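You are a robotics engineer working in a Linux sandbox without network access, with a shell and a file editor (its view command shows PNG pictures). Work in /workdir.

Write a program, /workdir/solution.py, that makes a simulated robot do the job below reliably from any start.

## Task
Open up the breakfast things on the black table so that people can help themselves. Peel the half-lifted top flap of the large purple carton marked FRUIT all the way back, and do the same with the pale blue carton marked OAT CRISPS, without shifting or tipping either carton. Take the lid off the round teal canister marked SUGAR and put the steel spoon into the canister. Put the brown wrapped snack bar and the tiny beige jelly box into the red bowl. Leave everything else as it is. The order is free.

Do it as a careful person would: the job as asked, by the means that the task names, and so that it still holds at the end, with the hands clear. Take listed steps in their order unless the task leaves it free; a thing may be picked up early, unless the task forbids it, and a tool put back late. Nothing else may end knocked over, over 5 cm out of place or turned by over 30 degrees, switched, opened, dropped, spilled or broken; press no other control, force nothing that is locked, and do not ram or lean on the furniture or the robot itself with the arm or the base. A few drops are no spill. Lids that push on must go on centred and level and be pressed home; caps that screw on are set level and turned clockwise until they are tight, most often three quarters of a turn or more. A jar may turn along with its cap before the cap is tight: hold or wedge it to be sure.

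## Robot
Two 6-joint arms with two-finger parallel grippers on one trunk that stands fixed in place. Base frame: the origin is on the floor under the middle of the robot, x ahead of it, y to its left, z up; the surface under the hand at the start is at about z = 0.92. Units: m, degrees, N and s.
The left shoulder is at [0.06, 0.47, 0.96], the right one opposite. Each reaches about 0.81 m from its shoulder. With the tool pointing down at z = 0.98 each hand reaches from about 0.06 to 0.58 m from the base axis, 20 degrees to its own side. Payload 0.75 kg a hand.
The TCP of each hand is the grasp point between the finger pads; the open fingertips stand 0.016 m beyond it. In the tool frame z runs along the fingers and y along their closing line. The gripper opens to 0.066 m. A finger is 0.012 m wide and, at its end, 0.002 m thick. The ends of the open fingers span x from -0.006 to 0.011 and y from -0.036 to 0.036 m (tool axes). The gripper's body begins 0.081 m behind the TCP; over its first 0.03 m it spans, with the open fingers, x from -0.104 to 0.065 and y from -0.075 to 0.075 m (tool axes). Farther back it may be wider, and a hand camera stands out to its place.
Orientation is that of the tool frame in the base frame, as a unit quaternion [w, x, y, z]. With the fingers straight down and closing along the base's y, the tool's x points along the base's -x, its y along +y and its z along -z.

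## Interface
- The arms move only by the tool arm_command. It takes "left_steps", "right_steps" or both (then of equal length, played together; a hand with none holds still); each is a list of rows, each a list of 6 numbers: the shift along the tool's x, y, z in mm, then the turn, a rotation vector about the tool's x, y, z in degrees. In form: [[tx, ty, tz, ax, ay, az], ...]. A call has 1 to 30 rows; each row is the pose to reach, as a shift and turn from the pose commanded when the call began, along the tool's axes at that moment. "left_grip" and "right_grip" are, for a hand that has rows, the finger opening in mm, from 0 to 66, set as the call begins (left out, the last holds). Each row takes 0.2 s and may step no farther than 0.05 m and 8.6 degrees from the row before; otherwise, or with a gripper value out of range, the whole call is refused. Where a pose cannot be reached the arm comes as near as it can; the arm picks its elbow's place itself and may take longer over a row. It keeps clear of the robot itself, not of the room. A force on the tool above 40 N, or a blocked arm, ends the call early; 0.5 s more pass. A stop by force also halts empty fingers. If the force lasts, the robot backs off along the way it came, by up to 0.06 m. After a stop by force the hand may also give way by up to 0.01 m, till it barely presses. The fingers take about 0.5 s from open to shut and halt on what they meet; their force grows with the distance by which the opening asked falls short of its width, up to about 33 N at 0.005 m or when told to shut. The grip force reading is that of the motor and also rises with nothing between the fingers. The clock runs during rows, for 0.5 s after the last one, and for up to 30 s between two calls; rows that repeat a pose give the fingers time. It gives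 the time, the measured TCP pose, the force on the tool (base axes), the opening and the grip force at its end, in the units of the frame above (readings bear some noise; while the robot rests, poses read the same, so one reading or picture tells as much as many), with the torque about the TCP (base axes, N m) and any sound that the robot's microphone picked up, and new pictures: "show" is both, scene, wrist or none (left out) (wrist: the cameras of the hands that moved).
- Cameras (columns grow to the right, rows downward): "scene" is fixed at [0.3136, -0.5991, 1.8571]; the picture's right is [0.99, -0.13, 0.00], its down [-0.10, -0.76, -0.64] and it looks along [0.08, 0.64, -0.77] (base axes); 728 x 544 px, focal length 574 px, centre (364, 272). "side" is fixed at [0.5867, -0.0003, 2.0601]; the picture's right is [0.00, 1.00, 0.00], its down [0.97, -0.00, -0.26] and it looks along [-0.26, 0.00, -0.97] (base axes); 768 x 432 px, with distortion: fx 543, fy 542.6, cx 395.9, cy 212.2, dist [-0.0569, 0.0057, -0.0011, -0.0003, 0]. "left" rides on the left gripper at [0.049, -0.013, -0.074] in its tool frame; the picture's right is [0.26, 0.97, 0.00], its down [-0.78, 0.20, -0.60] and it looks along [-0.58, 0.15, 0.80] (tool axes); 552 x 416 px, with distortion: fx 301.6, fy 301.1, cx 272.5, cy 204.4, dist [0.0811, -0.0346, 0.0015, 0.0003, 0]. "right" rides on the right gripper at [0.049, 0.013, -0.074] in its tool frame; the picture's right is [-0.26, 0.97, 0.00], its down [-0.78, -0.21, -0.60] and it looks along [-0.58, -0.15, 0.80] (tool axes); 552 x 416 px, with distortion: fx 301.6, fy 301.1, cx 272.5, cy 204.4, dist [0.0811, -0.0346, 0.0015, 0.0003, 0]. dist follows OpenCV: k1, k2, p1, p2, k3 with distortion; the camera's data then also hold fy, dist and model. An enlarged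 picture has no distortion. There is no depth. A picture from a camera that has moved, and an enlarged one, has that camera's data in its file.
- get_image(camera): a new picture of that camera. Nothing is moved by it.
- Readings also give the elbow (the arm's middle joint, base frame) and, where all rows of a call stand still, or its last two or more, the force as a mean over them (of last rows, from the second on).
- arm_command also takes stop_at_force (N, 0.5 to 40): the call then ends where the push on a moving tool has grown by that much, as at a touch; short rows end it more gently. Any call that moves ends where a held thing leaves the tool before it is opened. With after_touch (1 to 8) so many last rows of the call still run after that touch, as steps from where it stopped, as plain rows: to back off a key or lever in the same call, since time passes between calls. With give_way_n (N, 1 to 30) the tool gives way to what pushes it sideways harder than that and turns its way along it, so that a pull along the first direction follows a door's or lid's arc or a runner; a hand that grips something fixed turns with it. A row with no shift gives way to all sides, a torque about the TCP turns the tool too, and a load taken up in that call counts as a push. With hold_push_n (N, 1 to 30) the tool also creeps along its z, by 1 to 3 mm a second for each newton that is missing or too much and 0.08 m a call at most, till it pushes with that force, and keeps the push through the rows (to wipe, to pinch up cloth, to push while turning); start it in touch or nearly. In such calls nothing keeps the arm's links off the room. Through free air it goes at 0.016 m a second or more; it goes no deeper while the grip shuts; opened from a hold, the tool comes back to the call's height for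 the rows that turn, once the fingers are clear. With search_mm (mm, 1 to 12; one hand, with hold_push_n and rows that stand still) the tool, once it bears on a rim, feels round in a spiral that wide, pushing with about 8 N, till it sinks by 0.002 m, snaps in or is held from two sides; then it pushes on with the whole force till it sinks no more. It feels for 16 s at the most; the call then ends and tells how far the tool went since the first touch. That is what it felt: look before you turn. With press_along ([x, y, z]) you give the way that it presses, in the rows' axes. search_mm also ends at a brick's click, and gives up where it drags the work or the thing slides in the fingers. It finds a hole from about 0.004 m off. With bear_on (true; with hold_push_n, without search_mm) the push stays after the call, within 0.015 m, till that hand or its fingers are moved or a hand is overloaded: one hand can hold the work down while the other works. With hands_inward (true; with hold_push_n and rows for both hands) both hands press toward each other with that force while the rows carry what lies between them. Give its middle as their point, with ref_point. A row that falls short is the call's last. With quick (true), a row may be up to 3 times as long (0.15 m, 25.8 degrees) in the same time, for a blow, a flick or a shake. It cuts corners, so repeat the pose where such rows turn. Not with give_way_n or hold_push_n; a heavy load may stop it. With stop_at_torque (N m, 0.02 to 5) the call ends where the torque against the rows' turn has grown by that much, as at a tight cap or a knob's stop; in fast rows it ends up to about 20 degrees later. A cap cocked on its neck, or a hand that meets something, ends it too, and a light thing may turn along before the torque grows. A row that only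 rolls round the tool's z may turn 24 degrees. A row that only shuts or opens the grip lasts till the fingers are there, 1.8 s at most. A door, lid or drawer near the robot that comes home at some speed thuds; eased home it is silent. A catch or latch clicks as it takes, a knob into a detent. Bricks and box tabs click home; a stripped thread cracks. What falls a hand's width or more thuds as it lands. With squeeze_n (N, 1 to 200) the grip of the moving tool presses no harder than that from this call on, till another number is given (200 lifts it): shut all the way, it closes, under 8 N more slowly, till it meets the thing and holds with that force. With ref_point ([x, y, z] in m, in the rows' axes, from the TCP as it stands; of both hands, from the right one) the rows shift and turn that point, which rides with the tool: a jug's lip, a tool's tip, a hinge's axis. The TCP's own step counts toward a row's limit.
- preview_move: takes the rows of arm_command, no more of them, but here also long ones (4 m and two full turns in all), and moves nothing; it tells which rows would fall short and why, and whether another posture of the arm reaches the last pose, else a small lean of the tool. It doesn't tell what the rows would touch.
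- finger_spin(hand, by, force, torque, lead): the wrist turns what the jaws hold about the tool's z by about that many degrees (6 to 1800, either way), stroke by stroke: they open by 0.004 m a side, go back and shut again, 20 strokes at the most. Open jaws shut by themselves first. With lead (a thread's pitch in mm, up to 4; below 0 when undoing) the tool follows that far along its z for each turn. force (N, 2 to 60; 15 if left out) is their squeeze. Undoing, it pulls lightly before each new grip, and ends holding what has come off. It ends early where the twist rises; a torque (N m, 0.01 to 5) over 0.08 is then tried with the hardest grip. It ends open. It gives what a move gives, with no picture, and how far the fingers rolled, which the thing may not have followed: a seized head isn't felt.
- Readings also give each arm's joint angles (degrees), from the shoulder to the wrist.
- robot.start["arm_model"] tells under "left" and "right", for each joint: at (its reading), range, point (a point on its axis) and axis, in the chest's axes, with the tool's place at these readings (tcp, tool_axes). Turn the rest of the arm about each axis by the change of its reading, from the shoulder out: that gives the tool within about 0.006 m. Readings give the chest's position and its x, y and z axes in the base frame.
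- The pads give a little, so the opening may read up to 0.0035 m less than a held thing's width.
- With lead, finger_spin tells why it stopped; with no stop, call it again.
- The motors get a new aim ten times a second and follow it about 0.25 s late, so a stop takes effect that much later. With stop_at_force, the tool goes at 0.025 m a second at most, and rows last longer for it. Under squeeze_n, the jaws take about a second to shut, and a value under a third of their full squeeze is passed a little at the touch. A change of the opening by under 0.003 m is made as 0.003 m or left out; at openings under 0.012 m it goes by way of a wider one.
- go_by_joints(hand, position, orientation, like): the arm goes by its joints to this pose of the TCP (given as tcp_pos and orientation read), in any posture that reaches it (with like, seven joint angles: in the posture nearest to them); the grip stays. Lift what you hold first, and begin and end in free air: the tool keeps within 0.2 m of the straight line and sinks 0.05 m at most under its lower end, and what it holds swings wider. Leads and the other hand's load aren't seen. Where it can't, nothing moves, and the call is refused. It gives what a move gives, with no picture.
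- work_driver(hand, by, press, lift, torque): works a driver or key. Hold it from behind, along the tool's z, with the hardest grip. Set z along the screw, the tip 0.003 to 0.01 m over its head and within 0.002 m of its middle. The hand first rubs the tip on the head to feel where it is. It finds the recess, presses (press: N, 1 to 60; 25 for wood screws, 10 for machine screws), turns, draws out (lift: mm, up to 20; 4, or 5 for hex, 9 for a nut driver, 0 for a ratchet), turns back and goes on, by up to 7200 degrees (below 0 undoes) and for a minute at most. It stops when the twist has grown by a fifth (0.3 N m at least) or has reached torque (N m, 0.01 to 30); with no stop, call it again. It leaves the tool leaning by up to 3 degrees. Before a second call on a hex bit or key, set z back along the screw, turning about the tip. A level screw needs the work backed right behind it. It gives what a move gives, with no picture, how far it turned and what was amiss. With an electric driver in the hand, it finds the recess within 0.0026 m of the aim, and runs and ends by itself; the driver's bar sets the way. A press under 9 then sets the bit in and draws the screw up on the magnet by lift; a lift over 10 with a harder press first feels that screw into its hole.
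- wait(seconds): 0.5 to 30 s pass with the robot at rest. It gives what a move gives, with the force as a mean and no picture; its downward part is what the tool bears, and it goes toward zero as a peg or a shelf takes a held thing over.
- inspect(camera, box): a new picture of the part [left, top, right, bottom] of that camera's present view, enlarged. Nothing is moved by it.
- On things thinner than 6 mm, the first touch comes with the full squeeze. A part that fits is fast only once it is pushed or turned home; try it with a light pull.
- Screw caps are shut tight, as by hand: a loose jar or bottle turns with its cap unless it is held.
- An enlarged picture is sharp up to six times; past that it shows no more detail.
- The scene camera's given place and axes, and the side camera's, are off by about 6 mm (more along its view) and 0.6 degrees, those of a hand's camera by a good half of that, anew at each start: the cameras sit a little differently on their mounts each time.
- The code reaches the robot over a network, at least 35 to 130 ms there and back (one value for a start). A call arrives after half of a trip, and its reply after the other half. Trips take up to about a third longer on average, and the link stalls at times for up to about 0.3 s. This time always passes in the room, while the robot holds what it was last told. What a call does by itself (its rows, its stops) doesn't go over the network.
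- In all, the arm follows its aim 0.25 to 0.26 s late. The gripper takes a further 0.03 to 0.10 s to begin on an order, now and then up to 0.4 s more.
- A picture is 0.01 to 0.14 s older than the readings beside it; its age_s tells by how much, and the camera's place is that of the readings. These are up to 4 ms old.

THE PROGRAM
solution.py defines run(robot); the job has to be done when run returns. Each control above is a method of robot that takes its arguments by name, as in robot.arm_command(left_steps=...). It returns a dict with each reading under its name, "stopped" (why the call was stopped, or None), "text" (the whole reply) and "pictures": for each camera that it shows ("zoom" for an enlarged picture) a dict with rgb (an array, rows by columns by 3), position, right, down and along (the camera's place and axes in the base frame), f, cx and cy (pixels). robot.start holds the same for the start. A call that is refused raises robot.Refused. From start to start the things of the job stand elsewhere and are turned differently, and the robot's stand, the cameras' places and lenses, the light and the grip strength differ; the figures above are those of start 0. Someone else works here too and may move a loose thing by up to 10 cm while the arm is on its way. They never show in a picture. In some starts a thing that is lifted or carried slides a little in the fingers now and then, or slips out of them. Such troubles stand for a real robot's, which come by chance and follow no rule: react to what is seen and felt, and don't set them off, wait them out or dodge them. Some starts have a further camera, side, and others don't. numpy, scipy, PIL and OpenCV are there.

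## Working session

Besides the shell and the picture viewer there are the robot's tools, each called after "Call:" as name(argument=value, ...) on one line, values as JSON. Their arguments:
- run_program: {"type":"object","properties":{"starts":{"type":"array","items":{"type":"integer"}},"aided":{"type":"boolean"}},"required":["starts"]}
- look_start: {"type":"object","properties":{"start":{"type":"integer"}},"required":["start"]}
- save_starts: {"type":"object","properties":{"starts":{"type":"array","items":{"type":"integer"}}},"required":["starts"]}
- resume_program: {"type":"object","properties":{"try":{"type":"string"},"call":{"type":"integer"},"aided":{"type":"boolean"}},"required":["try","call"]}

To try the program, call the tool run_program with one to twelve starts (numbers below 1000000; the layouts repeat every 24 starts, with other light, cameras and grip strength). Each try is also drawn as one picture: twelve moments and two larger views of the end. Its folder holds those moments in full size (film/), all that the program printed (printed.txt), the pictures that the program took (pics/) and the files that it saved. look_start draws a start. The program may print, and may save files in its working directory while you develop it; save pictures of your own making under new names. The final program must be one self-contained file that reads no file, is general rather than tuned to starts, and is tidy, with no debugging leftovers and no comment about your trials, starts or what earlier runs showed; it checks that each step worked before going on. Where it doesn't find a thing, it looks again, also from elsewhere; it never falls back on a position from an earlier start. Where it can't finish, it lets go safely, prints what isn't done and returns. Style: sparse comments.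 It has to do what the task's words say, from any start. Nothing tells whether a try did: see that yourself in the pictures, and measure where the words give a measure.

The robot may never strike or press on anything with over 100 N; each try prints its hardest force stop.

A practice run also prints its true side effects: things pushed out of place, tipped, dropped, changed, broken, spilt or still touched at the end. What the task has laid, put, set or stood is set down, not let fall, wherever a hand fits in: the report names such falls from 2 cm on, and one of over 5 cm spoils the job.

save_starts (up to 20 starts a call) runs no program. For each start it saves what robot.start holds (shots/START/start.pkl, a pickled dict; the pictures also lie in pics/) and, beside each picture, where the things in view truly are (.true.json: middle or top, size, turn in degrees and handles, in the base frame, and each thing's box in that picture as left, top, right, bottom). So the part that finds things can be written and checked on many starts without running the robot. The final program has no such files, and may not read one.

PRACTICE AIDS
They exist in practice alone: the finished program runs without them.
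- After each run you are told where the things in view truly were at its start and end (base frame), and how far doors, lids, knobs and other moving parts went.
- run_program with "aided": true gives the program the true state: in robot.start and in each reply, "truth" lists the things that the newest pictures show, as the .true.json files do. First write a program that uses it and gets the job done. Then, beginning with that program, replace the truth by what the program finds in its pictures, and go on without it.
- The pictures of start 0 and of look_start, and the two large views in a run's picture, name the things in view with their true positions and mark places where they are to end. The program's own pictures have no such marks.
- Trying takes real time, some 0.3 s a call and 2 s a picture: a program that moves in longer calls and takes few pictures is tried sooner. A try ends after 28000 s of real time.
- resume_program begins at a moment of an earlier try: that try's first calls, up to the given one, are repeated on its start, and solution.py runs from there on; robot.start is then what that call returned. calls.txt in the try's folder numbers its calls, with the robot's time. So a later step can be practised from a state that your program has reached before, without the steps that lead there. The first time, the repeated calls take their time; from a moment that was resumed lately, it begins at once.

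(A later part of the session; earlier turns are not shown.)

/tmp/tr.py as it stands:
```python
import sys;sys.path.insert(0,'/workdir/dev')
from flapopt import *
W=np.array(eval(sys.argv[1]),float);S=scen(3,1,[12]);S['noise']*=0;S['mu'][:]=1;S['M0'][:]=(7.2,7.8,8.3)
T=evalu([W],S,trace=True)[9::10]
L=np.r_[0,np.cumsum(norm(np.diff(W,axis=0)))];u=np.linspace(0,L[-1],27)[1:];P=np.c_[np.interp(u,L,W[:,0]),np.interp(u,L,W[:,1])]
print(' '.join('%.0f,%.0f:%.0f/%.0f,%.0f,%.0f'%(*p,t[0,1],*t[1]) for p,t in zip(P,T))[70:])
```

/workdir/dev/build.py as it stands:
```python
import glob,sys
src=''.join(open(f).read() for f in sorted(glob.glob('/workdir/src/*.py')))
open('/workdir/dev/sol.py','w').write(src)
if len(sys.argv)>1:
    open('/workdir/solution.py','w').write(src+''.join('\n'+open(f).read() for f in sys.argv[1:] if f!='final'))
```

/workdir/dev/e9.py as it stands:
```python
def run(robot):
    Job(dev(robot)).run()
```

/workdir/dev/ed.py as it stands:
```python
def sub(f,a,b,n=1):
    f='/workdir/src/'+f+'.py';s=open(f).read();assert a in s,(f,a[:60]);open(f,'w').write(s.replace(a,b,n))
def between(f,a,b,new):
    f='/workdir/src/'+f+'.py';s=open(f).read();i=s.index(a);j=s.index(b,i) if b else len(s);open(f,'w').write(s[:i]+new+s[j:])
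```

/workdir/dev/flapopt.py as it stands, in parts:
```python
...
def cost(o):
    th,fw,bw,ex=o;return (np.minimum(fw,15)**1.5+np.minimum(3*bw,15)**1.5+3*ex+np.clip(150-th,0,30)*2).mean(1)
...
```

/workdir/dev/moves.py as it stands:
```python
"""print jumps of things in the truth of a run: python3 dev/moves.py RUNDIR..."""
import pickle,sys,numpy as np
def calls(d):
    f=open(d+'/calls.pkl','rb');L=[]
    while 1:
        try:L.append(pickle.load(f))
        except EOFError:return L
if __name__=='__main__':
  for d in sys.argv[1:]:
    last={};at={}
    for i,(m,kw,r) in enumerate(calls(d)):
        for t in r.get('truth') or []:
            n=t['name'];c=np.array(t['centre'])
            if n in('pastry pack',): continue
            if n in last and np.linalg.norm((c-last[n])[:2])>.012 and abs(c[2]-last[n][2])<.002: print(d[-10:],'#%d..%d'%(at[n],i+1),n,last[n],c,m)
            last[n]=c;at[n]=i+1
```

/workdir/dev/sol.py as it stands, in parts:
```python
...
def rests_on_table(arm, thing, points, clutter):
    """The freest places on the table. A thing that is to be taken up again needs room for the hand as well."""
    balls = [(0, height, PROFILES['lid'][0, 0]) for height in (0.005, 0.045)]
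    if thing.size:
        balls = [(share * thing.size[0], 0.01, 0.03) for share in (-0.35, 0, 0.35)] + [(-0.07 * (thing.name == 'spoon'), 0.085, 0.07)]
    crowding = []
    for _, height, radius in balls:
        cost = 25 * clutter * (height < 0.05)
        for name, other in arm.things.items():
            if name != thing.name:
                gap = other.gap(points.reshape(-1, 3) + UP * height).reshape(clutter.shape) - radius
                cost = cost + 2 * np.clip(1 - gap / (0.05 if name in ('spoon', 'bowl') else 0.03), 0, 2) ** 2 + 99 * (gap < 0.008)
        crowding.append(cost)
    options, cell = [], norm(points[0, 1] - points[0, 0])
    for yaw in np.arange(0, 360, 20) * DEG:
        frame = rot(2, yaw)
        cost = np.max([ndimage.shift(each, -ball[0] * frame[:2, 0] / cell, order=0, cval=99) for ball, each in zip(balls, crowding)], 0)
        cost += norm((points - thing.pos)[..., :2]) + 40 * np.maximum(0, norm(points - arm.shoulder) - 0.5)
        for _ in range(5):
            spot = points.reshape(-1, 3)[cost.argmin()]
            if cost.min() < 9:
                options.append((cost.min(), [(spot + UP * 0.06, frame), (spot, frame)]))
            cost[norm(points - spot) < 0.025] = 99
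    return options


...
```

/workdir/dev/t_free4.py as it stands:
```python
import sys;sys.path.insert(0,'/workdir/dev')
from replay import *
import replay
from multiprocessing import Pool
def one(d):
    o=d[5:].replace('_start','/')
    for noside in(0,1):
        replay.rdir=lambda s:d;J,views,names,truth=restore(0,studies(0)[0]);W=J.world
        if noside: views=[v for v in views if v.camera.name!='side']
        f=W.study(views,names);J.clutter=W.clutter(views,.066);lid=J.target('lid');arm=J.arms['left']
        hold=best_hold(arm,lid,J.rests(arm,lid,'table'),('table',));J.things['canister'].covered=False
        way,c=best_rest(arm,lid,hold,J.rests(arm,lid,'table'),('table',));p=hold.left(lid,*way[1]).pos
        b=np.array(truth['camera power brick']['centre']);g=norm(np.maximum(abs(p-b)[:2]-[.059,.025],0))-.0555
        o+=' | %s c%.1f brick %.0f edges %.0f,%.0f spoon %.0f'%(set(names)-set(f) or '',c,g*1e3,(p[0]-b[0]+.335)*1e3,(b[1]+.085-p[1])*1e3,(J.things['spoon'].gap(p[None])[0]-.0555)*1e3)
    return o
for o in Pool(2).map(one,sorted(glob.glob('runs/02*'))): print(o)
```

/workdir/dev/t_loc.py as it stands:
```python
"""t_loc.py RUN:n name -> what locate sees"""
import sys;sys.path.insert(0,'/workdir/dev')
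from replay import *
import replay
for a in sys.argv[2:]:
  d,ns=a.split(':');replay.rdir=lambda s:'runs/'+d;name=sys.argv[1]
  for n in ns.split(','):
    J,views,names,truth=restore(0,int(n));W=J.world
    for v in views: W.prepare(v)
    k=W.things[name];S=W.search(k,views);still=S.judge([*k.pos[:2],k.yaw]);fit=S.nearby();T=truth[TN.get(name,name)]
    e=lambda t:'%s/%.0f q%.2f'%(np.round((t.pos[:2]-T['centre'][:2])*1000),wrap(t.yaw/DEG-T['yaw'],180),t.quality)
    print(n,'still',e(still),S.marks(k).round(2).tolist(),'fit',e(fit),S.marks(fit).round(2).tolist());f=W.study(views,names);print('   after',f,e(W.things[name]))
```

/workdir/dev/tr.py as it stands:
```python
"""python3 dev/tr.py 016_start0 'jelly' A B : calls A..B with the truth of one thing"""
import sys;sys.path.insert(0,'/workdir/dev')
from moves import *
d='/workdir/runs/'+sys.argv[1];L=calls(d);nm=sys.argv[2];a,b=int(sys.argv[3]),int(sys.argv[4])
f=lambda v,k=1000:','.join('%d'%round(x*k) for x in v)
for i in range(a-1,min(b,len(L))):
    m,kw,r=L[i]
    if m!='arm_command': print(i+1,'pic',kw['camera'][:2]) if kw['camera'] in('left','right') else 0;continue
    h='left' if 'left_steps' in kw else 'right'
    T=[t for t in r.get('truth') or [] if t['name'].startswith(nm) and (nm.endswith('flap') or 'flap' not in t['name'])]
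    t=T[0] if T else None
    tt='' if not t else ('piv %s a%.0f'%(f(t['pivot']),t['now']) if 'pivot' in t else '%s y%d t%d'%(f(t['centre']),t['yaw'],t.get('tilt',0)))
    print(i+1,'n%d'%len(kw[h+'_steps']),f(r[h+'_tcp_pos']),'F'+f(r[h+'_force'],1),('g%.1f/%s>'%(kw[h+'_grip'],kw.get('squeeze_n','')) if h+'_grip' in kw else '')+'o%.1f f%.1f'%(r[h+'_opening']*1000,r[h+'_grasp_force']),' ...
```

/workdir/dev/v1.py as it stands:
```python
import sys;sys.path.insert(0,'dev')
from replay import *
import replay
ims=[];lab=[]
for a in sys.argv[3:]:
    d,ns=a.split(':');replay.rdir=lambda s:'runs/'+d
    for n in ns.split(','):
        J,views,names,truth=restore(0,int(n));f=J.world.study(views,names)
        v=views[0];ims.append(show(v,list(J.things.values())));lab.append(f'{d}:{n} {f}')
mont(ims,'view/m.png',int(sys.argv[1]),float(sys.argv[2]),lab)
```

View /workdir/view/m.png

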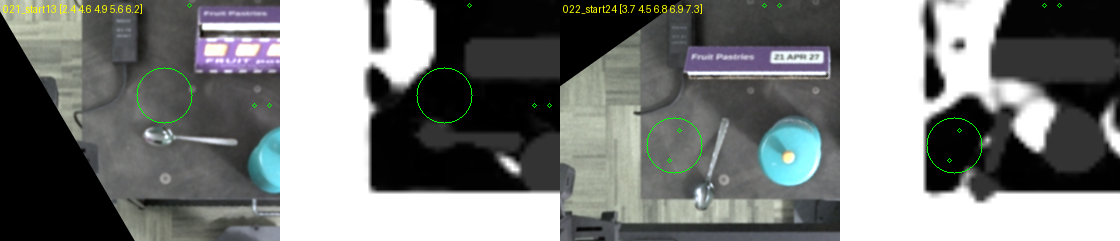

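```bash
cd /workdir; python3 - <<'E'
import sys;sys.path.insert(0,'/workdir/dev')
from ed import *
sub('h_plan',"if cost.min() < 9:","if cost.min() < 12:")
E
grep -n "left the tool" runs/022_start17/dev.txt | cut -c1-60; n=$(grep "left the tool" runs/022_start17/dev.txt | head -1 | sed 's/^#\([0-9]*\).*/\1/'); python3 dev/tr.py 022_start17 'snack bar' $((n-6)) $((n+8));  python3 dev/tr.py 022_start17 'jelly' $((n-3)) $((n+3))
```

```text
102:#92 t110 r rows5 end[-14.8, -5.8, -22.1, 0.4, 0.0, -0.5]
86 n3 591,-282,978 F4,0,5 o65.7 f0.0 | 411,-89,963 y-134 t3 
87 n4 592,-281,972 F-3,-2,4 o65.7 f0.1 | 411,-89,963 y-134 t3 
88 n3 593,-279,969 F4,1,5 o65.7 f0.0 | 411,-89,963 y-134 t3 
89 n4 593,-277,963 F8,0,6 o65.7 f0.0 | 411,-89,963 y-134 t3 
90 n5 593,-276,962 F4,1,4 g0.0/1>o29.3 f0.5 | 411,-89,963 y-134 t3 
91 n5 593,-276,961 F0,-2,3 g0.0/2.5>o28.1 f1.6 | 411,-89,963 y-134 t3 
92 n5 594,-276,980 F-13,-2,-3 o24.3 f3.7 | 411,-89,963 y-134 t3 STOP
93 n5 594,-276,980 F-12,-3,-3 g0.0/2.5>o24.7 f3.8 | 411,-89,963 y-134 t3 
94 n7 594,-307,1044 F-31,-2,-11 o24.7 f3.0 | 411,-89,963 y-134 t3 
95 n10 456,-351,1172 F20,2,10 o24.7 f3.4 | 411,-89,963 y-134 t3 
96 n14 429,-114,1044 F10,8,5 o24.7 f3.6 | 411,-89,963 y-134 t3 
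97 pic ri
100 n3 433,-113,1041 F-13,-11,-7 o24.7 f3.8 | 411,-89,963 y-134 t3 
89 n4 593,-277,963 F8,0,6 o65.7 f0.0 | 592,-272,945 y-64 t0 
90 n5 593,-276,962 F4,1,4 g0.0/1>o29.3 f0.5 | 592,-273,945 y-73 t0 
91 n5 593,-276,961 F0,-2,3 g0.0/2.5>o28.1 f1.6 | 592,-273,945 y-73 t0 
92 n5 594,-276,980 F-13,-2,-3 o24.3 f3.7 | 595,-272,951 y-77 t7 STOP
93 n5 594,-276,980 F-12,-3,-3 g0.0/2.5>o24.7 f3.8 | 595,-272,951 y-77 t7 
94 n7 594,-307,1044 F-31,-2,-11 o24.7 f3.0 | 595,-302,1015 y-77 t8 
95 n10 456,-351,1172 F20,2,10 o24.7 f3.4 | 460,-346,1139 y-77 t10 
```

```bash
cd /workdir; python3 dev/build.py final && OMP_NUM_THREADS=1 python3 dev/dry.py 0 1 7 21 && python3 dev/build.py dev/rec.py dev/e9.py; cat dev/rep.py
```

```text
L0 calls 252 rows 1006 pics 97 t7 All done.
L1 calls 248 rows 982 pics 97 t6 All done.
L7 calls 254 rows 1018 pics 97 t4 All done.
L21 calls 288 rows 1173 pics 106 t10 All done.
"""one line per run: carton sway, flap truth(est), falls at release, moves, setbacks"""
import sys,glob,re,pickle;sys.path.insert(0,'/workdir/dev')
import numpy as np
from moves import calls
N={'fruit':'pastry box flap','oat':'oat cereal box flap'}
def one(d):
    L=calls(d);txt=open(d+'/dev.txt').read();out=d[5:]
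    for k,n in N.items():
        P=np.array([t['pivot']+[t['now']] for m,kw,r in L for t in r.get('truth') or [] if t['name']==n]);D=(P[:,:3]-P[0,:3])*1000
        est=[x for x in re.findall(k+r" \S+ fl(\d+)\((\d+)\)",'\n'.join(l for l in txt.split('\n') if "['%s'] found"%k in l)) if int(x[1])>60]
        out+=' %s sway+%.0f-%.0f end%.0f,%.0f fl%s'%(k[:3],D[:,0].max(),-D[:,0].min(),*D[-1,:2],'>'.join('%s(%s)'%(b,a) for a,b in dict.fromkeys(est)))
    last={};falls=[];prev={'left':66,'right':66}
    for i,(m,kw,r) in enumerate(L):
        T={t['name']:np.array(t['centre']) for t in r.get('truth') or [] if t['name'] in('snack bar','jelly box','lid','spoon','bowl','canister')}
        for h in prev:
            g=kw.get(h+'_grip')
            if g is not None:
                if prev[h]==0 and g>0:
                    tcp=np.array(r[h+'_tcp_pos']);c=[n for n in T if n in last and n not in('bowl','canister') and np.linalg.norm(last[n]-tcp)<.08]
                    if c: n=min(c,key=lambda n:np.linalg.norm(last[n]-tcp));after=[np.array(t['centre']) for _,_,r2 in L[i:i+3] for t in r2.get('truth') or [] if t['name']==n][-1];falls.append('%s%.0f'%(n[:3],1000*(last[n][2]-after[2])))
                prev[h]=g
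        last.update(T)
    pr=[l.replace('Setback: ','').replace('the ','') for l in open(d+'/printed.txt').read().strip().split('\n')]
    return out+' falls '+','.join(falls)+' | '+'; '.join(dict.fromkeys(pr))[:150]
if __name__=='__main__':
    for d in sorted(glob.glob('runs/%s_start*'%sys.argv[1])): print(one(d))
```

Call:
run_program(starts=[49,50,52,53,54,55,57,62], aided=true)

```text
start 49: the program ran to its end; ended at 403 s after 350 calls; force stops 0; side effects: none; picture: runs/023_start49/film.png
truly, at the start (base frame, m): pastry box flap middle [0.552, 0.216, 1.13], turned to 39.6 degrees (shut 0.0, open 170.0); oat cereal box flap middle [0.552, -0.034, 1.135], turned to 39.8 degrees (shut 0.0, open 170.0); canister middle [0.364, 0.15, 0.987], turned -11.0 degrees; spoon middle [0.357, 0.392, 0.929], turned -130.0 degrees; snack bar middle [0.37, -0.167, 0.931], turned -13.0 degrees; bowl middle [0.357, -0.012, 0.946], turned -86.0 degrees; jelly box middle [0.434, -0.291, 0.945], turned 28.0 degrees; raisin box middle [0.347, -0.688, 0.987], turned 0.0 degrees; can of soup middle [0.478, -0.69, 0.975], turned -70.0 degrees; lid middle [0.364, 0.15, 1.063], turned -11.0 degrees; pastry pack middle [0.539, 0.27, 0.994], turned -90.0 degrees; sponge middle [0.57, -0.395, 0.936]; shortbread box middle [0.583, -0.575, 0.957], turned -87.0 degrees; pastry pack middle [0.561, 0.27, 0.994], turned -90.0 degrees; camera power brick middle [0.595, 0.485, 0.935], turned -90.0 degrees; rice cake box middle [0.365, -0.816, 1.005], turned -96.0 degrees
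truly, at the end (base frame, m): pastry box flap middle [0.606, 0.216, 1.117], turned to 170.0 degrees (shut 0.0, open 170.0); oat cereal box flap middle [0.602, -0.034, 1.125], turned to 168.7 degrees (shut 0.0, open 170.0); canister middle [0.364, 0.149, 0.987], turned -10.0 degrees; spoon middle [0.38, 0.134, 1.009], turned 135.0 degrees; snack bar middle [0.362, -0.013, 0.962], turned -121.0 degrees; bowl middle [0.358, -0.012, 0.946], turned -85.0 degrees; jelly box middle [0.334, 0.002, 0.963], turned 59.0 degrees; raisin box middle [0.347, -0.688, 0.987], turned 0.0 degrees; lid middle [0.439, 0.303, 0.942], turned -30.0 degrees; can of soup middle [0.478, -0.69, 0.975], turned -70.0 degrees; pastry pack middle [0.539, 0.27, 0.994], turned -90.0 degrees; sponge middle [0.57, -0.395, 0.936]; pastry pack middle [0.561, 0.27, 0.994], turned -90.0 degrees; shortbread box middle [0.583, -0.575, 0.957], turned -87.0 degrees; camera power brick middle [0.595, 0.485, 0.935], turned -90.0 degrees; rice cake box middle [0.365, -0.816, 1.005], turned -96.0 degrees
truly, parts that move: pastry box flap turns from 0 (shut) to 170 (open) degrees: 39.6 at the start, 39.6 to 170 on the way, 170 at the end; oat cereal box flap turns from 0 (shut) to 170 (open) degrees: 39.8 at the start, 39.8 to 168.7 on the way, 168.7 at the end; right table drawer slides from 0 (shut) to 330 (open) mm: 0 at the start, 0 to 0 on the way, 0 at the end; left table drawer slides from 0 (shut) to 330 (open) mm: 0 at the start, 0 to 0 on the way, 0 at the end
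All done.

start 50: the program ran to its end; ended at 719 s after 628 calls; force stops 0; side effects: none; picture: runs/023_start50/film.png
truly, at the start (base frame, m): pastry box flap middle [0.552, 0.214, 1.13], turned to 39.6 degrees (shut 0.0, open 170.0); oat cereal box flap middle [0.552, -0.036, 1.135], turned to 39.8 degrees (shut 0.0, open 170.0); canister middle [0.434, 0.149, 0.987], turned -89.0 degrees; spoon middle [0.444, 0.359, 0.929], turned -91.0 degrees; snack bar middle [0.345, -0.193, 0.931], turned 74.0 degrees; bowl middle [0.376, -0.009, 0.946], turned 172.0 degrees; jelly box middle [0.566, -0.304, 0.945], turned 17.0 degrees; raisin box middle [0.347, -0.688, 0.987], turned 0.0 degrees; can of soup middle [0.478, -0.69, 0.975], turned -70.0 degrees; pastry pack middle [0.539, 0.268, 0.994], turned -90.0 degrees; sponge middle [0.57, -0.395, 0.936]; lid middle [0.434, 0.149, 1.063], turned -89.0 degrees; shortbread box middle [0.583, -0.575, 0.957], turned -87.0 degrees; pastry pack middle [0.561, 0.268, 0.994], turned -90.0 degrees; camera power brick middle [0.595, 0.485, 0.935], turned -90.0 degrees; rice cake box middle [0.365, -0.816, 1.005], turned -96.0 degrees
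truly, at the end (base frame, m): pastry box flap middle [0.606, 0.214, 1.118], turned to 168.6 degrees (shut 0.0, open 170.0); oat cereal box flap middle [0.605, -0.039, 1.124], turned to 170.0 degrees (shut 0.0, open 170.0); canister middle [0.434, 0.149, 0.987], turned -90.0 degrees; spoon middle [0.45, 0.135, 1.009], turned 138.0 degrees; snack bar middle [0.381, -0.012, 0.962], turned 59.0 degrees; bowl middle [0.378, -0.011, 0.946], turned 174.0 degrees; jelly box middle [0.353, 0.005, 0.958], turned 52.0 degrees; lid middle [0.348, 0.482, 0.942], turned -50.0 degrees; raisin box middle [0.347, -0.688, 0.987], turned 0.0 degrees; can of soup middle [0.478, -0.69, 0.975], turned -70.0 degrees; pastry pack middle [0.539, 0.268, 0.994], turned -90.0 degrees; sponge middle [0.57, -0.395, 0.936]; shortbread box middle [0.583, -0.575, 0.957], turned -87.0 degrees; pastry pack middle [0.561, 0.268, 0.994], turned -90.0 degrees; camera power brick middle [0.595, 0.485, 0.935], turned -90.0 degrees; rice cake box middle [0.365, -0.816, 1.005], turned -96.0 degrees
truly, parts that move: pastry box flap turns from 0 (shut) to 170 (open) degrees: 39.6 at the start, 39.6 to 168.6 on the way, 168.6 at the end; oat cereal box flap turns from 0 (shut) to 170 (open) degrees: 39.8 at the start, 39.8 to 170 on the way, 170 at the end; right table drawer slides from 0 (shut) to 330 (open) mm: 0 at the start, 0 to 0 on the way, 0 at the end; left table drawer slides from 0 (shut) to 330 (open) mm: 0 at the start, 0 to 0 on the way, 0 at the end
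All done.

start 52: the program ran to its end; ended at 410 s after 355 calls; force stops 0; side effects: none; picture: runs/023_start52/film.png
truly, at the start (base frame, m): pastry box flap middle [0.552, 0.202, 1.13], turned to 39.6 degrees (shut 0.0, open 170.0); oat cereal box flap middle [0.552, -0.048, 1.135], turned to 39.8 degrees (shut 0.0, open 170.0); canister middle [0.371, 0.13, 0.987], turned -159.0 degrees; spoon middle [0.351, 0.26, 0.929], turned 11.0 degrees; snack bar middle [0.295, -0.18, 0.931], turned 99.0 degrees; bowl middle [0.431, -0.075, 0.946], turned 4.0 degrees; jelly box middle [0.38, -0.25, 0.945], turned -80.0 degrees; sponge middle [0.57, -0.495, 0.936]; lid middle [0.371, 0.13, 1.063], turned -159.0 degrees; raisin box middle [0.347, -0.788, 0.987], turned 0.0 degrees; pastry pack middle [0.561, 0.256, 0.994], turned -90.0 degrees; camera power brick middle [0.595, 0.385, 0.935], turned -90.0 degrees; pastry box middle [0.55, 0.202, 1.015], turned -90.0 degrees; shortbread box middle [0.583, -0.675, 0.957], turned -87.0 degrees; can of soup middle [0.478, -0.79, 0.975], turned -70.0 degrees; right table drawer middle [0.425, -0.58, 0.781], slid to 0.0 (shut 0.0, open 0.33)
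truly, at the end (base frame, m): pastry box flap middle [0.606, 0.202, 1.117], turned to 170.0 degrees (shut 0.0, open 170.0); oat cereal box flap middle [0.603, -0.048, 1.124], turned to 170.0 degrees (shut 0.0, open 170.0); canister middle [0.371, 0.13, 0.987], turned -159.0 degrees; spoon middle [0.387, 0.111, 1.011], turned 138.0 degrees; snack bar middle [0.434, -0.078, 0.961], turned 44.0 degrees; bowl middle [0.432, -0.076, 0.946], turned 4.0 degrees; jelly box middle [0.412, -0.056, 0.963], turned -136.0 degrees; lid middle [0.356, 0.381, 0.942], turned -138.0 degrees; sponge middle [0.57, -0.495, 0.936]; pastry pack middle [0.539, 0.256, 0.994], turned -90.0 degrees; raisin box middle [0.347, -0.788, 0.987], turned 0.0 degrees; pastry pack middle [0.561, 0.256, 0.994], turned -90.0 degrees; camera power brick middle [0.595, 0.385, 0.935], turned -90.0 degrees; pastry box middle [0.55, 0.202, 1.015], turned -90.0 degrees; shortbread box middle [0.583, -0.675, 0.957], turned -87.0 degrees; can of soup middle [0.478, -0.79, 0.975], turned -70.0 degrees
truly, parts that move: pastry box flap turns from 0 (shut) to 170 (open) degrees: 39.6 at the start, 39.6 to 170 on the way, 170 at the end; oat cereal box flap turns from 0 (shut) to 170 (open) degrees: 39.8 at the start, 39.8 to 170 on the way, 170 at the end; right table drawer slides from 0 (shut) to 330 (open) mm: 0 at the start, 0 to 0 on the way, 0 at the end; left table drawer slides from 0 (shut) to 330 (open) mm: 0 at the start, 0 to 0 on the way, 0 at the end
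All done.

start 53: the program ran to its end; ended at 414 s after 351 calls; force stops 0; side effects: none; picture: runs/023_start53/film.png
truly, at the start (base frame, m): pastry box flap middle [0.552, 0.049, 1.13], turned to 39.6 degrees (shut 0.0, open 170.0); oat cereal box flap middle [0.552, -0.201, 1.135], turned to 39.8 degrees (shut 0.0, open 170.0); canister middle [0.43, 0.032, 0.987], turned -65.0 degrees; spoon middle [0.413, 0.188, 0.929], turned -171.0 degrees; snack bar middle [0.366, -0.323, 0.931], turned -177.0 degrees; bowl middle [0.406, -0.2, 0.946], turned -180.0 degrees; jelly box middle [0.388, -0.404, 0.945], turned 47.0 degrees; raisin box middle [0.347, -0.688, 0.987], turned 0.0 degrees; can of soup middle [0.478, -0.69, 0.975], turned -70.0 degrees; sponge middle [0.57, -0.395, 0.936]; shortbread box middle [0.583, -0.575, 0.957], turned -87.0 degrees; camera power brick middle [0.595, 0.485, 0.935], turned -90.0 degrees; rice cake box middle [0.365, -0.816, 1.005], turned -96.0 degrees; oat cereal box middle [0.55, -0.201, 1.019], turned -90.0 degrees; right table drawer middle [0.425, -0.48, 0.781], slid to 0.0 (shut 0.0, open 0.33); camera mains cord middle [0.416, 0.574, 0.761]
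truly, at the end (base frame, m): pastry box flap middle [0.606, 0.049, 1.118], turned to 168.0 degrees (shut 0.0, open 170.0); oat cereal box flap middle [0.603, -0.201, 1.124], turned to 169.8 degrees (shut 0.0, open 170.0); canister middle [0.43, 0.032, 0.987], turned -65.0 degrees; spoon middle [0.44, 0.013, 1.009], turned 120.0 degrees; snack bar middle [0.409, -0.2, 0.962], turned -139.0 degrees; bowl middle [0.407, -0.2, 0.946], turned -178.0 degrees; jelly box middle [0.387, -0.178, 0.965], turned 42.0 degrees; lid middle [0.368, 0.311, 0.942], turned -45.0 degrees; raisin box middle [0.347, -0.688, 0.987], turned 0.0 degrees; can of soup middle [0.478, -0.69, 0.975], turned -70.0 degrees; sponge middle [0.57, -0.395, 0.936]; shortbread box middle [0.583, -0.575, 0.957], turned -87.0 degrees; camera power brick middle [0.595, 0.485, 0.935], turned -90.0 degrees; rice cake box middle [0.365, -0.816, 1.005], turned -96.0 degrees; oat cereal box middle [0.551, -0.201, 1.019], turned -90.0 degrees; right table drawer middle [0.425, -0.48, 0.781], slid to 0.0 (shut 0.0, open 0.33)
truly, parts that move: pastry box flap turns from 0 (shut) to 170 (open) degrees: 39.6 at the start, 39.6 to 168 on the way, 168 at the end; oat cereal box flap turns from 0 (shut) to 170 (open) degrees: 39.8 at the start, 39.8 to 169.8 on the way, 169.8 at the end; right table drawer slides from 0 (shut) to 330 (open) mm: 0 at the start, 0 to 0 on the way, 0 at the end; left table drawer slides from 0 (shut) to 330 (open) mm: 0 at the start, 0 to 0 on the way, 0 at the end
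All done.

start 54: the program ran to its end; ended at 414 s after 354 calls; force stops 0; side effects: none; picture: runs/023_start54/film.png
truly, at the start (base frame, m): pastry box flap middle [0.602, 0.112, 1.13], turned to 39.6 degrees (shut 0.0, open 170.0); oat cereal box flap middle [0.602, -0.138, 1.135], turned to 39.8 degrees (shut 0.0, open 170.0); canister middle [0.393, 0.056, 0.987], turned -163.0 degrees; spoon middle [0.4, 0.245, 0.929], turned -5.0 degrees; snack bar middle [0.422, -0.39, 0.931], turned -94.0 degrees; bowl middle [0.432, -0.122, 0.946], turned -75.0 degrees; jelly box middle [0.418, -0.27, 0.945], turned 13.0 degrees; raisin box middle [0.397, -0.688, 0.987], turned 0.0 degrees; can of soup middle [0.528, -0.69, 0.975], turned -70.0 degrees; rice cake box middle [0.415, -0.816, 1.005], turned -96.0 degrees; sponge middle [0.62, -0.395, 0.936]; shortbread box middle [0.633, -0.575, 0.957], turned -87.0 degrees; camera power brick middle [0.645, 0.485, 0.935], turned -90.0 degrees; right table drawer middle [0.475, -0.48, 0.781], slid to 0.0 (shut 0.0, open 0.33); lid middle [0.393, 0.056, 1.063], turned -163.0 degrees; camera mains cord middle [0.466, 0.574, 0.761]
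truly, at the end (base frame, m): pastry box flap middle [0.657, 0.112, 1.117], turned to 170.0 degrees (shut 0.0, open 170.0); oat cereal box flap middle [0.653, -0.138, 1.124], turned to 170.0 degrees (shut 0.0, open 170.0); canister middle [0.393, 0.056, 0.987], turned -163.0 degrees; spoon middle [0.407, 0.041, 1.009], turned 139.0 degrees; snack bar middle [0.437, -0.125, 0.962], turned -137.0 degrees; bowl middle [0.433, -0.123, 0.946], turned -75.0 degrees; jelly box middle [0.413, -0.098, 0.951], turned 39.0 degrees; lid middle [0.408, 0.371, 0.942], turned -123.0 degrees; raisin box middle [0.397, -0.688, 0.987], turned 0.0 degrees; can of soup middle [0.528, -0.69, 0.975], turned -70.0 degrees; rice cake box middle [0.415, -0.816, 1.005], turned -96.0 degrees; sponge middle [0.62, -0.395, 0.936]; shortbread box middle [0.633, -0.575, 0.957], turned -87.0 degrees; right table drawer middle [0.475, -0.48, 0.781], slid to 0.0 (shut 0.0, open 0.33)
truly, parts that move: pastry box flap turns from 0 (shut) to 170 (open) degrees: 39.6 at the start, 39.6 to 170 on the way, 170 at the end; oat cereal box flap turns from 0 (shut) to 170 (open) degrees: 39.8 at the start, 39.8 to 170 on the way, 170 at the end; right table drawer slides from 0 (shut) to 330 (open) mm: 0 at the start, 0 to 0 on the way, 0 at the end; left table drawer slides from 0 (shut) to 330 (open) mm: 0 at the start, 0 to 0 on the way, 0 at the end
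Setback: the oat has moved
All done.

start 55: the program ran to its end; ended at 404 s after 353 calls; force stops 0; side effects: none; picture: runs/023_start55/film.png
truly, at the start (base frame, m): pastry box flap middle [0.587, 0.08, 1.13], turned to 39.6 degrees (shut 0.0, open 170.0); oat cereal box flap middle [0.587, -0.17, 1.135], turned to 39.8 degrees (shut 0.0, open 170.0); canister middle [0.346, 0.02, 0.987], turned -109.0 degrees; spoon middle [0.425, 0.13, 0.929], turned 0.0 degrees; snack bar middle [0.339, -0.364, 0.931], turned 74.0 degrees; bowl middle [0.455, -0.159, 0.946], turned 98.0 degrees; jelly box middle [0.461, -0.39, 0.945], turned -2.0 degrees; sponge middle [0.57, -0.495, 0.936]; raisin box middle [0.347, -0.788, 0.987], turned 0.0 degrees; camera power brick middle [0.595, 0.385, 0.935], turned -90.0 degrees; shortbread box middle [0.583, -0.675, 0.957], turned -87.0 degrees; can of soup middle [0.478, -0.79, 0.975], turned -70.0 degrees; right table drawer middle [0.425, -0.58, 0.781], slid to 0.0 (shut 0.0, open 0.33); camera mains cord middle [0.416, 0.474, 0.761]; oat cereal box middle [0.585, -0.17, 1.019], turned -90.0 degrees
truly, at the end (base frame, m): pastry box flap middle [0.641, 0.08, 1.118], turned to 167.9 degrees (shut 0.0, open 170.0); oat cereal box flap middle [0.638, -0.17, 1.124], turned to 170.0 degrees (shut 0.0, open 170.0); canister middle [0.346, 0.02, 0.987], turned -108.0 degrees; spoon middle [0.367, -0.007, 1.015], turned 128.0 degrees; snack bar middle [0.456, -0.163, 0.961], turned 59.0 degrees; bowl middle [0.456, -0.161, 0.946], turned 98.0 degrees; jelly box middle [0.43, -0.146, 0.965], turned 59.0 degrees; lid middle [0.361, 0.255, 0.942], turned -88.0 degrees; sponge middle [0.57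, -0.495, 0.936]; raisin box middle [0.347, -0.788, 0.987], turned 0.0 degrees; camera power brick middle [0.595, 0.385, 0.935], turned -90.0 degrees; shortbread box middle [0.583, -0.675, 0.957], turned -87.0 degrees; can of soup middle [0.478, -0.79, 0.975], turned -70.0 degrees; camera mains cord middle [0.416, 0.474, 0.761]; right table drawer middle [0.425, -0.58, 0.781], slid to 0.0 (shut 0.0, open 0.33); oat cereal box middle [0.586, -0.17, 1.019], turned -90.0 degrees
truly, parts that move: pastry box flap turns from 0 (shut) to 170 (open) degrees: 39.6 at the start, 39.6 to 167.9 on the way, 167.9 at the end; oat cereal box flap turns from 0 (shut) to 170 (open) degrees: 39.8 at the start, 39.8 to 170 on the way, 170 at the end; right table drawer slides from 0 (shut) to 330 (open) mm: 0 at the start, 0 to 0 on the way, 0 at the end; left table drawer slides from 0 (shut) to 330 (open) mm: 0 at the start, 0 to 0 on the way, 0 at the end
All done.

start 57: the program ran to its end; ended at 408 s after 353 calls; force stops 0; side effects: none; picture: runs/023_start57/film.png
truly, at the start (base frame, m): pastry box flap middle [0.552, 0.171, 1.13], turned to 39.6 degrees (shut 0.0, open 170.0); oat cereal box flap middle [0.552, -0.079, 1.135], turned to 39.8 degrees (shut 0.0, open 170.0); canister middle [0.364, 0.1, 0.987], turned -11.0 degrees; spoon middle [0.41, 0.3, 0.929], turned 143.0 degrees; snack bar middle [0.357, -0.251, 0.931], turned -155.0 degrees; bowl middle [0.409, -0.095, 0.946], turned -7.0 degrees; jelly box middle [0.469, -0.328, 0.945], turned 109.0 degrees; raisin box middle [0.347, -0.588, 0.987], turned 0.0 degrees; can of soup middle [0.478, -0.59, 0.975], turned -70.0 degrees; rice cake box middle [0.365, -0.716, 1.005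], turned -96.0 degrees; shortbread box middle [0.583, -0.475, 0.957], turned -87.0 degrees; pastry pack middle [0.539, 0.225, 0.994], turned -90.0 degrees; camera power brick middle [0.595, 0.585, 0.935], turned -90.0 degrees; sponge middle [0.57, -0.295, 0.936]; lid middle [0.364, 0.1, 1.063], turned -11.0 degrees; can of vegetables middle [0.52, -0.725, 0.961], turned -90.0 degrees
truly, at the end (base frame, m): pastry box flap middle [0.607, 0.17, 1.117], turned to 170.0 degrees (shut 0.0, open 170.0); oat cereal box flap middle [0.603, -0.079, 1.125], turned to 167.8 degrees (shut 0.0, open 170.0); canister middle [0.364, 0.1, 0.987], turned -11.0 degrees; spoon middle [0.386, 0.103, 1.009], turned 180.0 degrees; snack bar middle [0.417, -0.099, 0.963], turned -131.0 degrees; bowl middle [0.41, -0.095, 0.946], turned -7.0 degrees; jelly box middle [0.389, -0.073, 0.952], turned 44.0 degrees; raisin box middle [0.347, -0.588, 0.987], turned 0.0 degrees; can of soup middle [0.478, -0.59, 0.975], turned -70.0 degrees; rice cake box middle [0.365, -0.716, 1.005], turned -96.0 degrees; lid middle [0.491, 0.399, 0.942], turned 50.0 degrees; shortbread box middle [0.583, -0.475, 0.957], turned -87.0 degrees; pastry pack middle [0.54, 0.225, 0.994], turned -90.0 degrees; camera power brick middle [0.595, 0.585, 0.935], turned -90.0 degrees; sponge middle [0.57, -0.295, 0.936]; can of vegetables middle [0.52, -0.725, 0.961], turned -90.0 degrees
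truly, parts that move: pastry box flap turns from 0 (shut) to 170 (open) degrees: 39.6 at the start, 39.6 to 170 on the way, 170 at the end; oat cereal box flap turns from 0 (shut) to 170 (open) degrees: 39.8 at the start, 39.8 to 167.8 on the way, 167.8 at the end; right table drawer slides from 0 (shut) to 330 (open) mm: 0 at the start, 0 to 0 on the way, 0 at the end; left table drawer slides from 0 (shut) to 330 (open) mm: 0 at the start, 0 to 0 on the way, 0 at the end
All done.

start 62: the program ran to its end; ended at 408 s after 361 calls; force stops 0; side effects: none; picture: runs/023_start62/film.png
truly, at the start (base frame, m): pastry box flap middle [0.602, 0.103, 1.13], turned to 39.6 degrees (shut 0.0, open 170.0); oat cereal box flap middle [0.602, -0.147, 1.135], turned to 39.8 degrees (shut 0.0, open 170.0); canister middle [0.425, 0.034, 0.987], turned -165.0 degrees; spoon middle [0.458, 0.192, 0.929], turned -40.0 degrees; snack bar middle [0.437, -0.284, 0.931], turned 100.0 degrees; bowl middle [0.44, -0.117, 0.946], turned -90.0 degrees; jelly box middle [0.505, -0.362, 0.945], turned 65.0 degrees; sponge middle [0.62, -0.545, 0.936]; raisin box middle [0.397, -0.838, 0.987], turned 0.0 degrees; camera power brick middle [0.645, 0.335, 0.935], turned -90.0 degrees; camera mains cord middle [0.466, 0.424, 0.761]; right table drawer middle [0.475, -0.63, 0.781], slid to 0.0 (shut 0.0, open 0.33)
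truly, at the end (base frame, m): pastry box flap middle [0.656, 0.103, 1.117], turned to 170.0 degrees (shut 0.0, open 170.0); oat cereal box flap middle [0.653, -0.147, 1.124], turned to 170.0 degrees (shut 0.0, open 170.0); canister middle [0.424, 0.032, 0.987], turned -165.0 degrees; spoon middle [0.435, 0.013, 1.01], turned 120.0 degrees; snack bar middle [0.446, -0.123, 0.963], turned 48.0 degrees; bowl middle [0.442, -0.117, 0.946], turned -90.0 degrees; jelly box middle [0.419, -0.097, 0.952], turned 50.0 degrees; lid middle [0.45, 0.336, 0.942], turned -144.0 degrees; sponge middle [0.62, -0.545, 0.936]; raisin box middle [0.397, -0.838, 0.987], turned 0.0 degrees; camera mains cord middle [0.466, 0.424, 0.761]; camera power brick middle [0.645, 0.335, 0.935], turned -90.0 degrees
truly, parts that move: pastry box flap turns from 0 (shut) to 170 (open) degrees: 39.6 at the start, 39.6 to 170 on the way, 170 at the end; oat cereal box flap turns from 0 (shut) to 170 (open) degrees: 39.8 at the start, 39.8 to 170 on the way, 170 at the end; right table drawer slides from 0 (shut) to 330 (open) mm: 0 at the start, 0 to 0 on the way, 0 at the end; left table drawer slides from 0 (shut) to 330 (open) mm: 0 at the start, 0 to 0 on the way, 0 at the end
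All done.
```

```bash
cd /workdir; python3 dev/rep.py 023; grep "study.*\['oat'\]" runs/023_start50/dev.txt runs/023_start54/dev.txt | cut -c11-130
```

```text
023_start49 fru sway+0-1 end0,0 fl170(170) oat sway+1--0 end1,0 fl169(169) falls sna0,jel7,lid0,spo10 | All done.
023_start50 fru sway+0--0 end0,0 fl169(169) oat sway+24--0 end3,-2 fl168(143)>170(145)>170(144)>170(143)>170(171) falls sna5,jel11,lid0,spo9 | All done.
023_start52 fru sway+0-1 end0,0 fl170(170) oat sway+1--0 end1,0 fl170(171) falls sna3,jel0,lid0,spo14 | All done.
023_start53 fru sway+0--0 end0,0 fl168(169) oat sway+1--0 end1,0 fl170(170) falls sna3,jel7,lid1,spo9 | All done.
023_start54 fru sway+0--0 end0,0 fl170(171) oat sway+1--0 end1,0 fl170(170) falls sna2,jel11,lid0,spo10 | oat has moved; All done.
023_start55 fru sway+0--0 end0,0 fl168(169) oat sway+2--0 end2,0 fl170(170) falls sna3,jel3,lid0,spo2 | All done.
023_start57 fru sway+0--0 end0,0 fl170(170) oat sway+1--0 end1,0 fl168(168) falls sna0,jel17,lid2,spo11 | All done.
023_start62 fru sway+0-1 end-1,0 fl170(170) oat sway+1--0 end1,0 fl170(170) falls sna0,jel13,lid2,spo9 | All done.
tart50/dev.txt:  study123 ['oat'] found ['oat'] :: oat 1,-2/0 fl39(40) piv[0.574, -0.036, 1.118] cpu0.4
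tart50/dev.txt:  study132 ['oat'] found ['oat'] :: oat 1,-2/0 fl39(40) piv[0.574, -0.036, 1.118] cpu0.5
tart50/dev.txt:  study172 ['oat'] found ['oat'] :: oat 0,-2/-0 fl143(168) piv[0.575, -0.036, 1.118] cpu0.4
tart50/dev.txt:  study176 ['oat'] found ['oat'] :: oat 0,-2/-0 fl143(168) piv[0.575, -0.036, 1.118] cpu0.3
tart50/dev.txt:  study185 ['oat'] found ['oat'] :: oat 0,-2/0 fl143(168) piv[0.575, -0.036, 1.118] cpu0.4
tart50/dev.txt:  study225 ['oat'] found ['oat'] :: oat 0,-2/-0 fl145(170) piv[0.575, -0.036, 1.118] cpu0.4
tart50/dev.txt:  study229 ['oat'] found ['oat'] :: oat 0,-2/-0 fl144(170) piv[0.575, -0.036, 1.118] cpu0.4
tart50/dev.txt:  study238 ['oat'] found ['oat'] :: oat 0,-2/0 fl144(170) piv[0.575, -0.036, 1.118] cpu0.4
tart50/dev.txt:  study282 ['oat'] found ['oat'] :: oat 1,-1/-1 fl144(170) piv[0.575, -0.037, 1.118] cpu0.4
tart50/dev.txt:  study286 ['oat'] found ['oat'] :: oat 1,-1/-1 fl144(170) piv[0.575, -0.037, 1.118] cpu0.4
tart50/dev.txt:  study295 ['oat'] found ['oat'] :: oat 1,-1/-0 fl144(170) piv[0.575, -0.037, 1.118] cpu0.4
tart50/dev.txt:  study339 ['oat'] found ['oat'] :: oat 0,0/-2 fl144(170) piv[0.578, -0.038, 1.118] cpu0.4
tart50/dev.txt:  study343 ['oat'] found ['oat'] :: oat 0,-1/-2 fl143(170) piv[0.578, -0.038, 1.118] cpu0.4
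tart50/dev.txt:  study352 ['oat'] found ['oat'] :: oat 0,0/-2 fl144(170) piv[0.578, -0.038, 1.118] cpu0.4
tart50/dev.txt:  study394 ['oat'] found ['oat'] :: oat 1,-1/-2 fl143(170) piv[0.577, -0.037, 1.118] cpu0.4
tart50/dev.txt:  study398 ['oat'] found ['oat'] :: oat 1,-1/-2 fl143(170) piv[0.577, -0.037, 1.118] cpu0.4
tart50/dev.txt:  study407 ['oat'] found ['oat'] :: oat 0,-1/-1 fl143(170) piv[0.577, -0.037, 1.118] cpu0.4
tart50/dev.txt:  study451 ['oat'] found ['oat'] :: oat 1,-1/-3 fl171(170) piv[0.577, -0.038, 1.118] cpu0.4
tart54/dev.txt:  study126 ['oat'] found ['oat'] :: oat 2,2/-0 fl40(40) piv[0.624, -0.138, 1.118] cpu0.4
tart54/dev.txt:  study135 ['oat'] found ['oat'] :: oat 2,2/-0 fl40(40) piv[0.624, -0.138, 1.118] cpu0.4
tart54/dev.txt:  study176 ['oat'] found ['oat'] :: oat 1,38/1 fl170(170) piv[0.625, -0.138, 1.118] cpu0.4
```

```bash
cd /workdir; python3 dev/v1.py 3 0.7 023_start50:172,132 023_start54:176 022_start23:$(grep "study.*\['oat'\]" runs/022_start23/dev.txt | tail -1 | sed 's/.*study\([0-9]*\).*/\1/') 023_start52:$(grep "study.*\['fruit'\]" runs/023_start52/dev.txt | tail -1 | sed 's/.*study\([0-9]*\).*/\1/') 023_start50:123;  OMP_NUM_THREADS=1 python3 dev/t_loc.py oat 023_start54:176 2>&1 | tail -3
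```

```text
176 still [2. 2.]/90 q0.51 [[0.81, 0.42, 34656.0], [0.45, 0.17, 476.0], [0.24, 0.62, 698.0]] fit [ 3. 33.]/90 q0.76 [[0.78, 0.58, 36248.0], [0.53, 0.1, 300.0], [0.56, 0.22, 245.0]]
   after ['oat'] [ 2. 38.]/-89 q0.76
```

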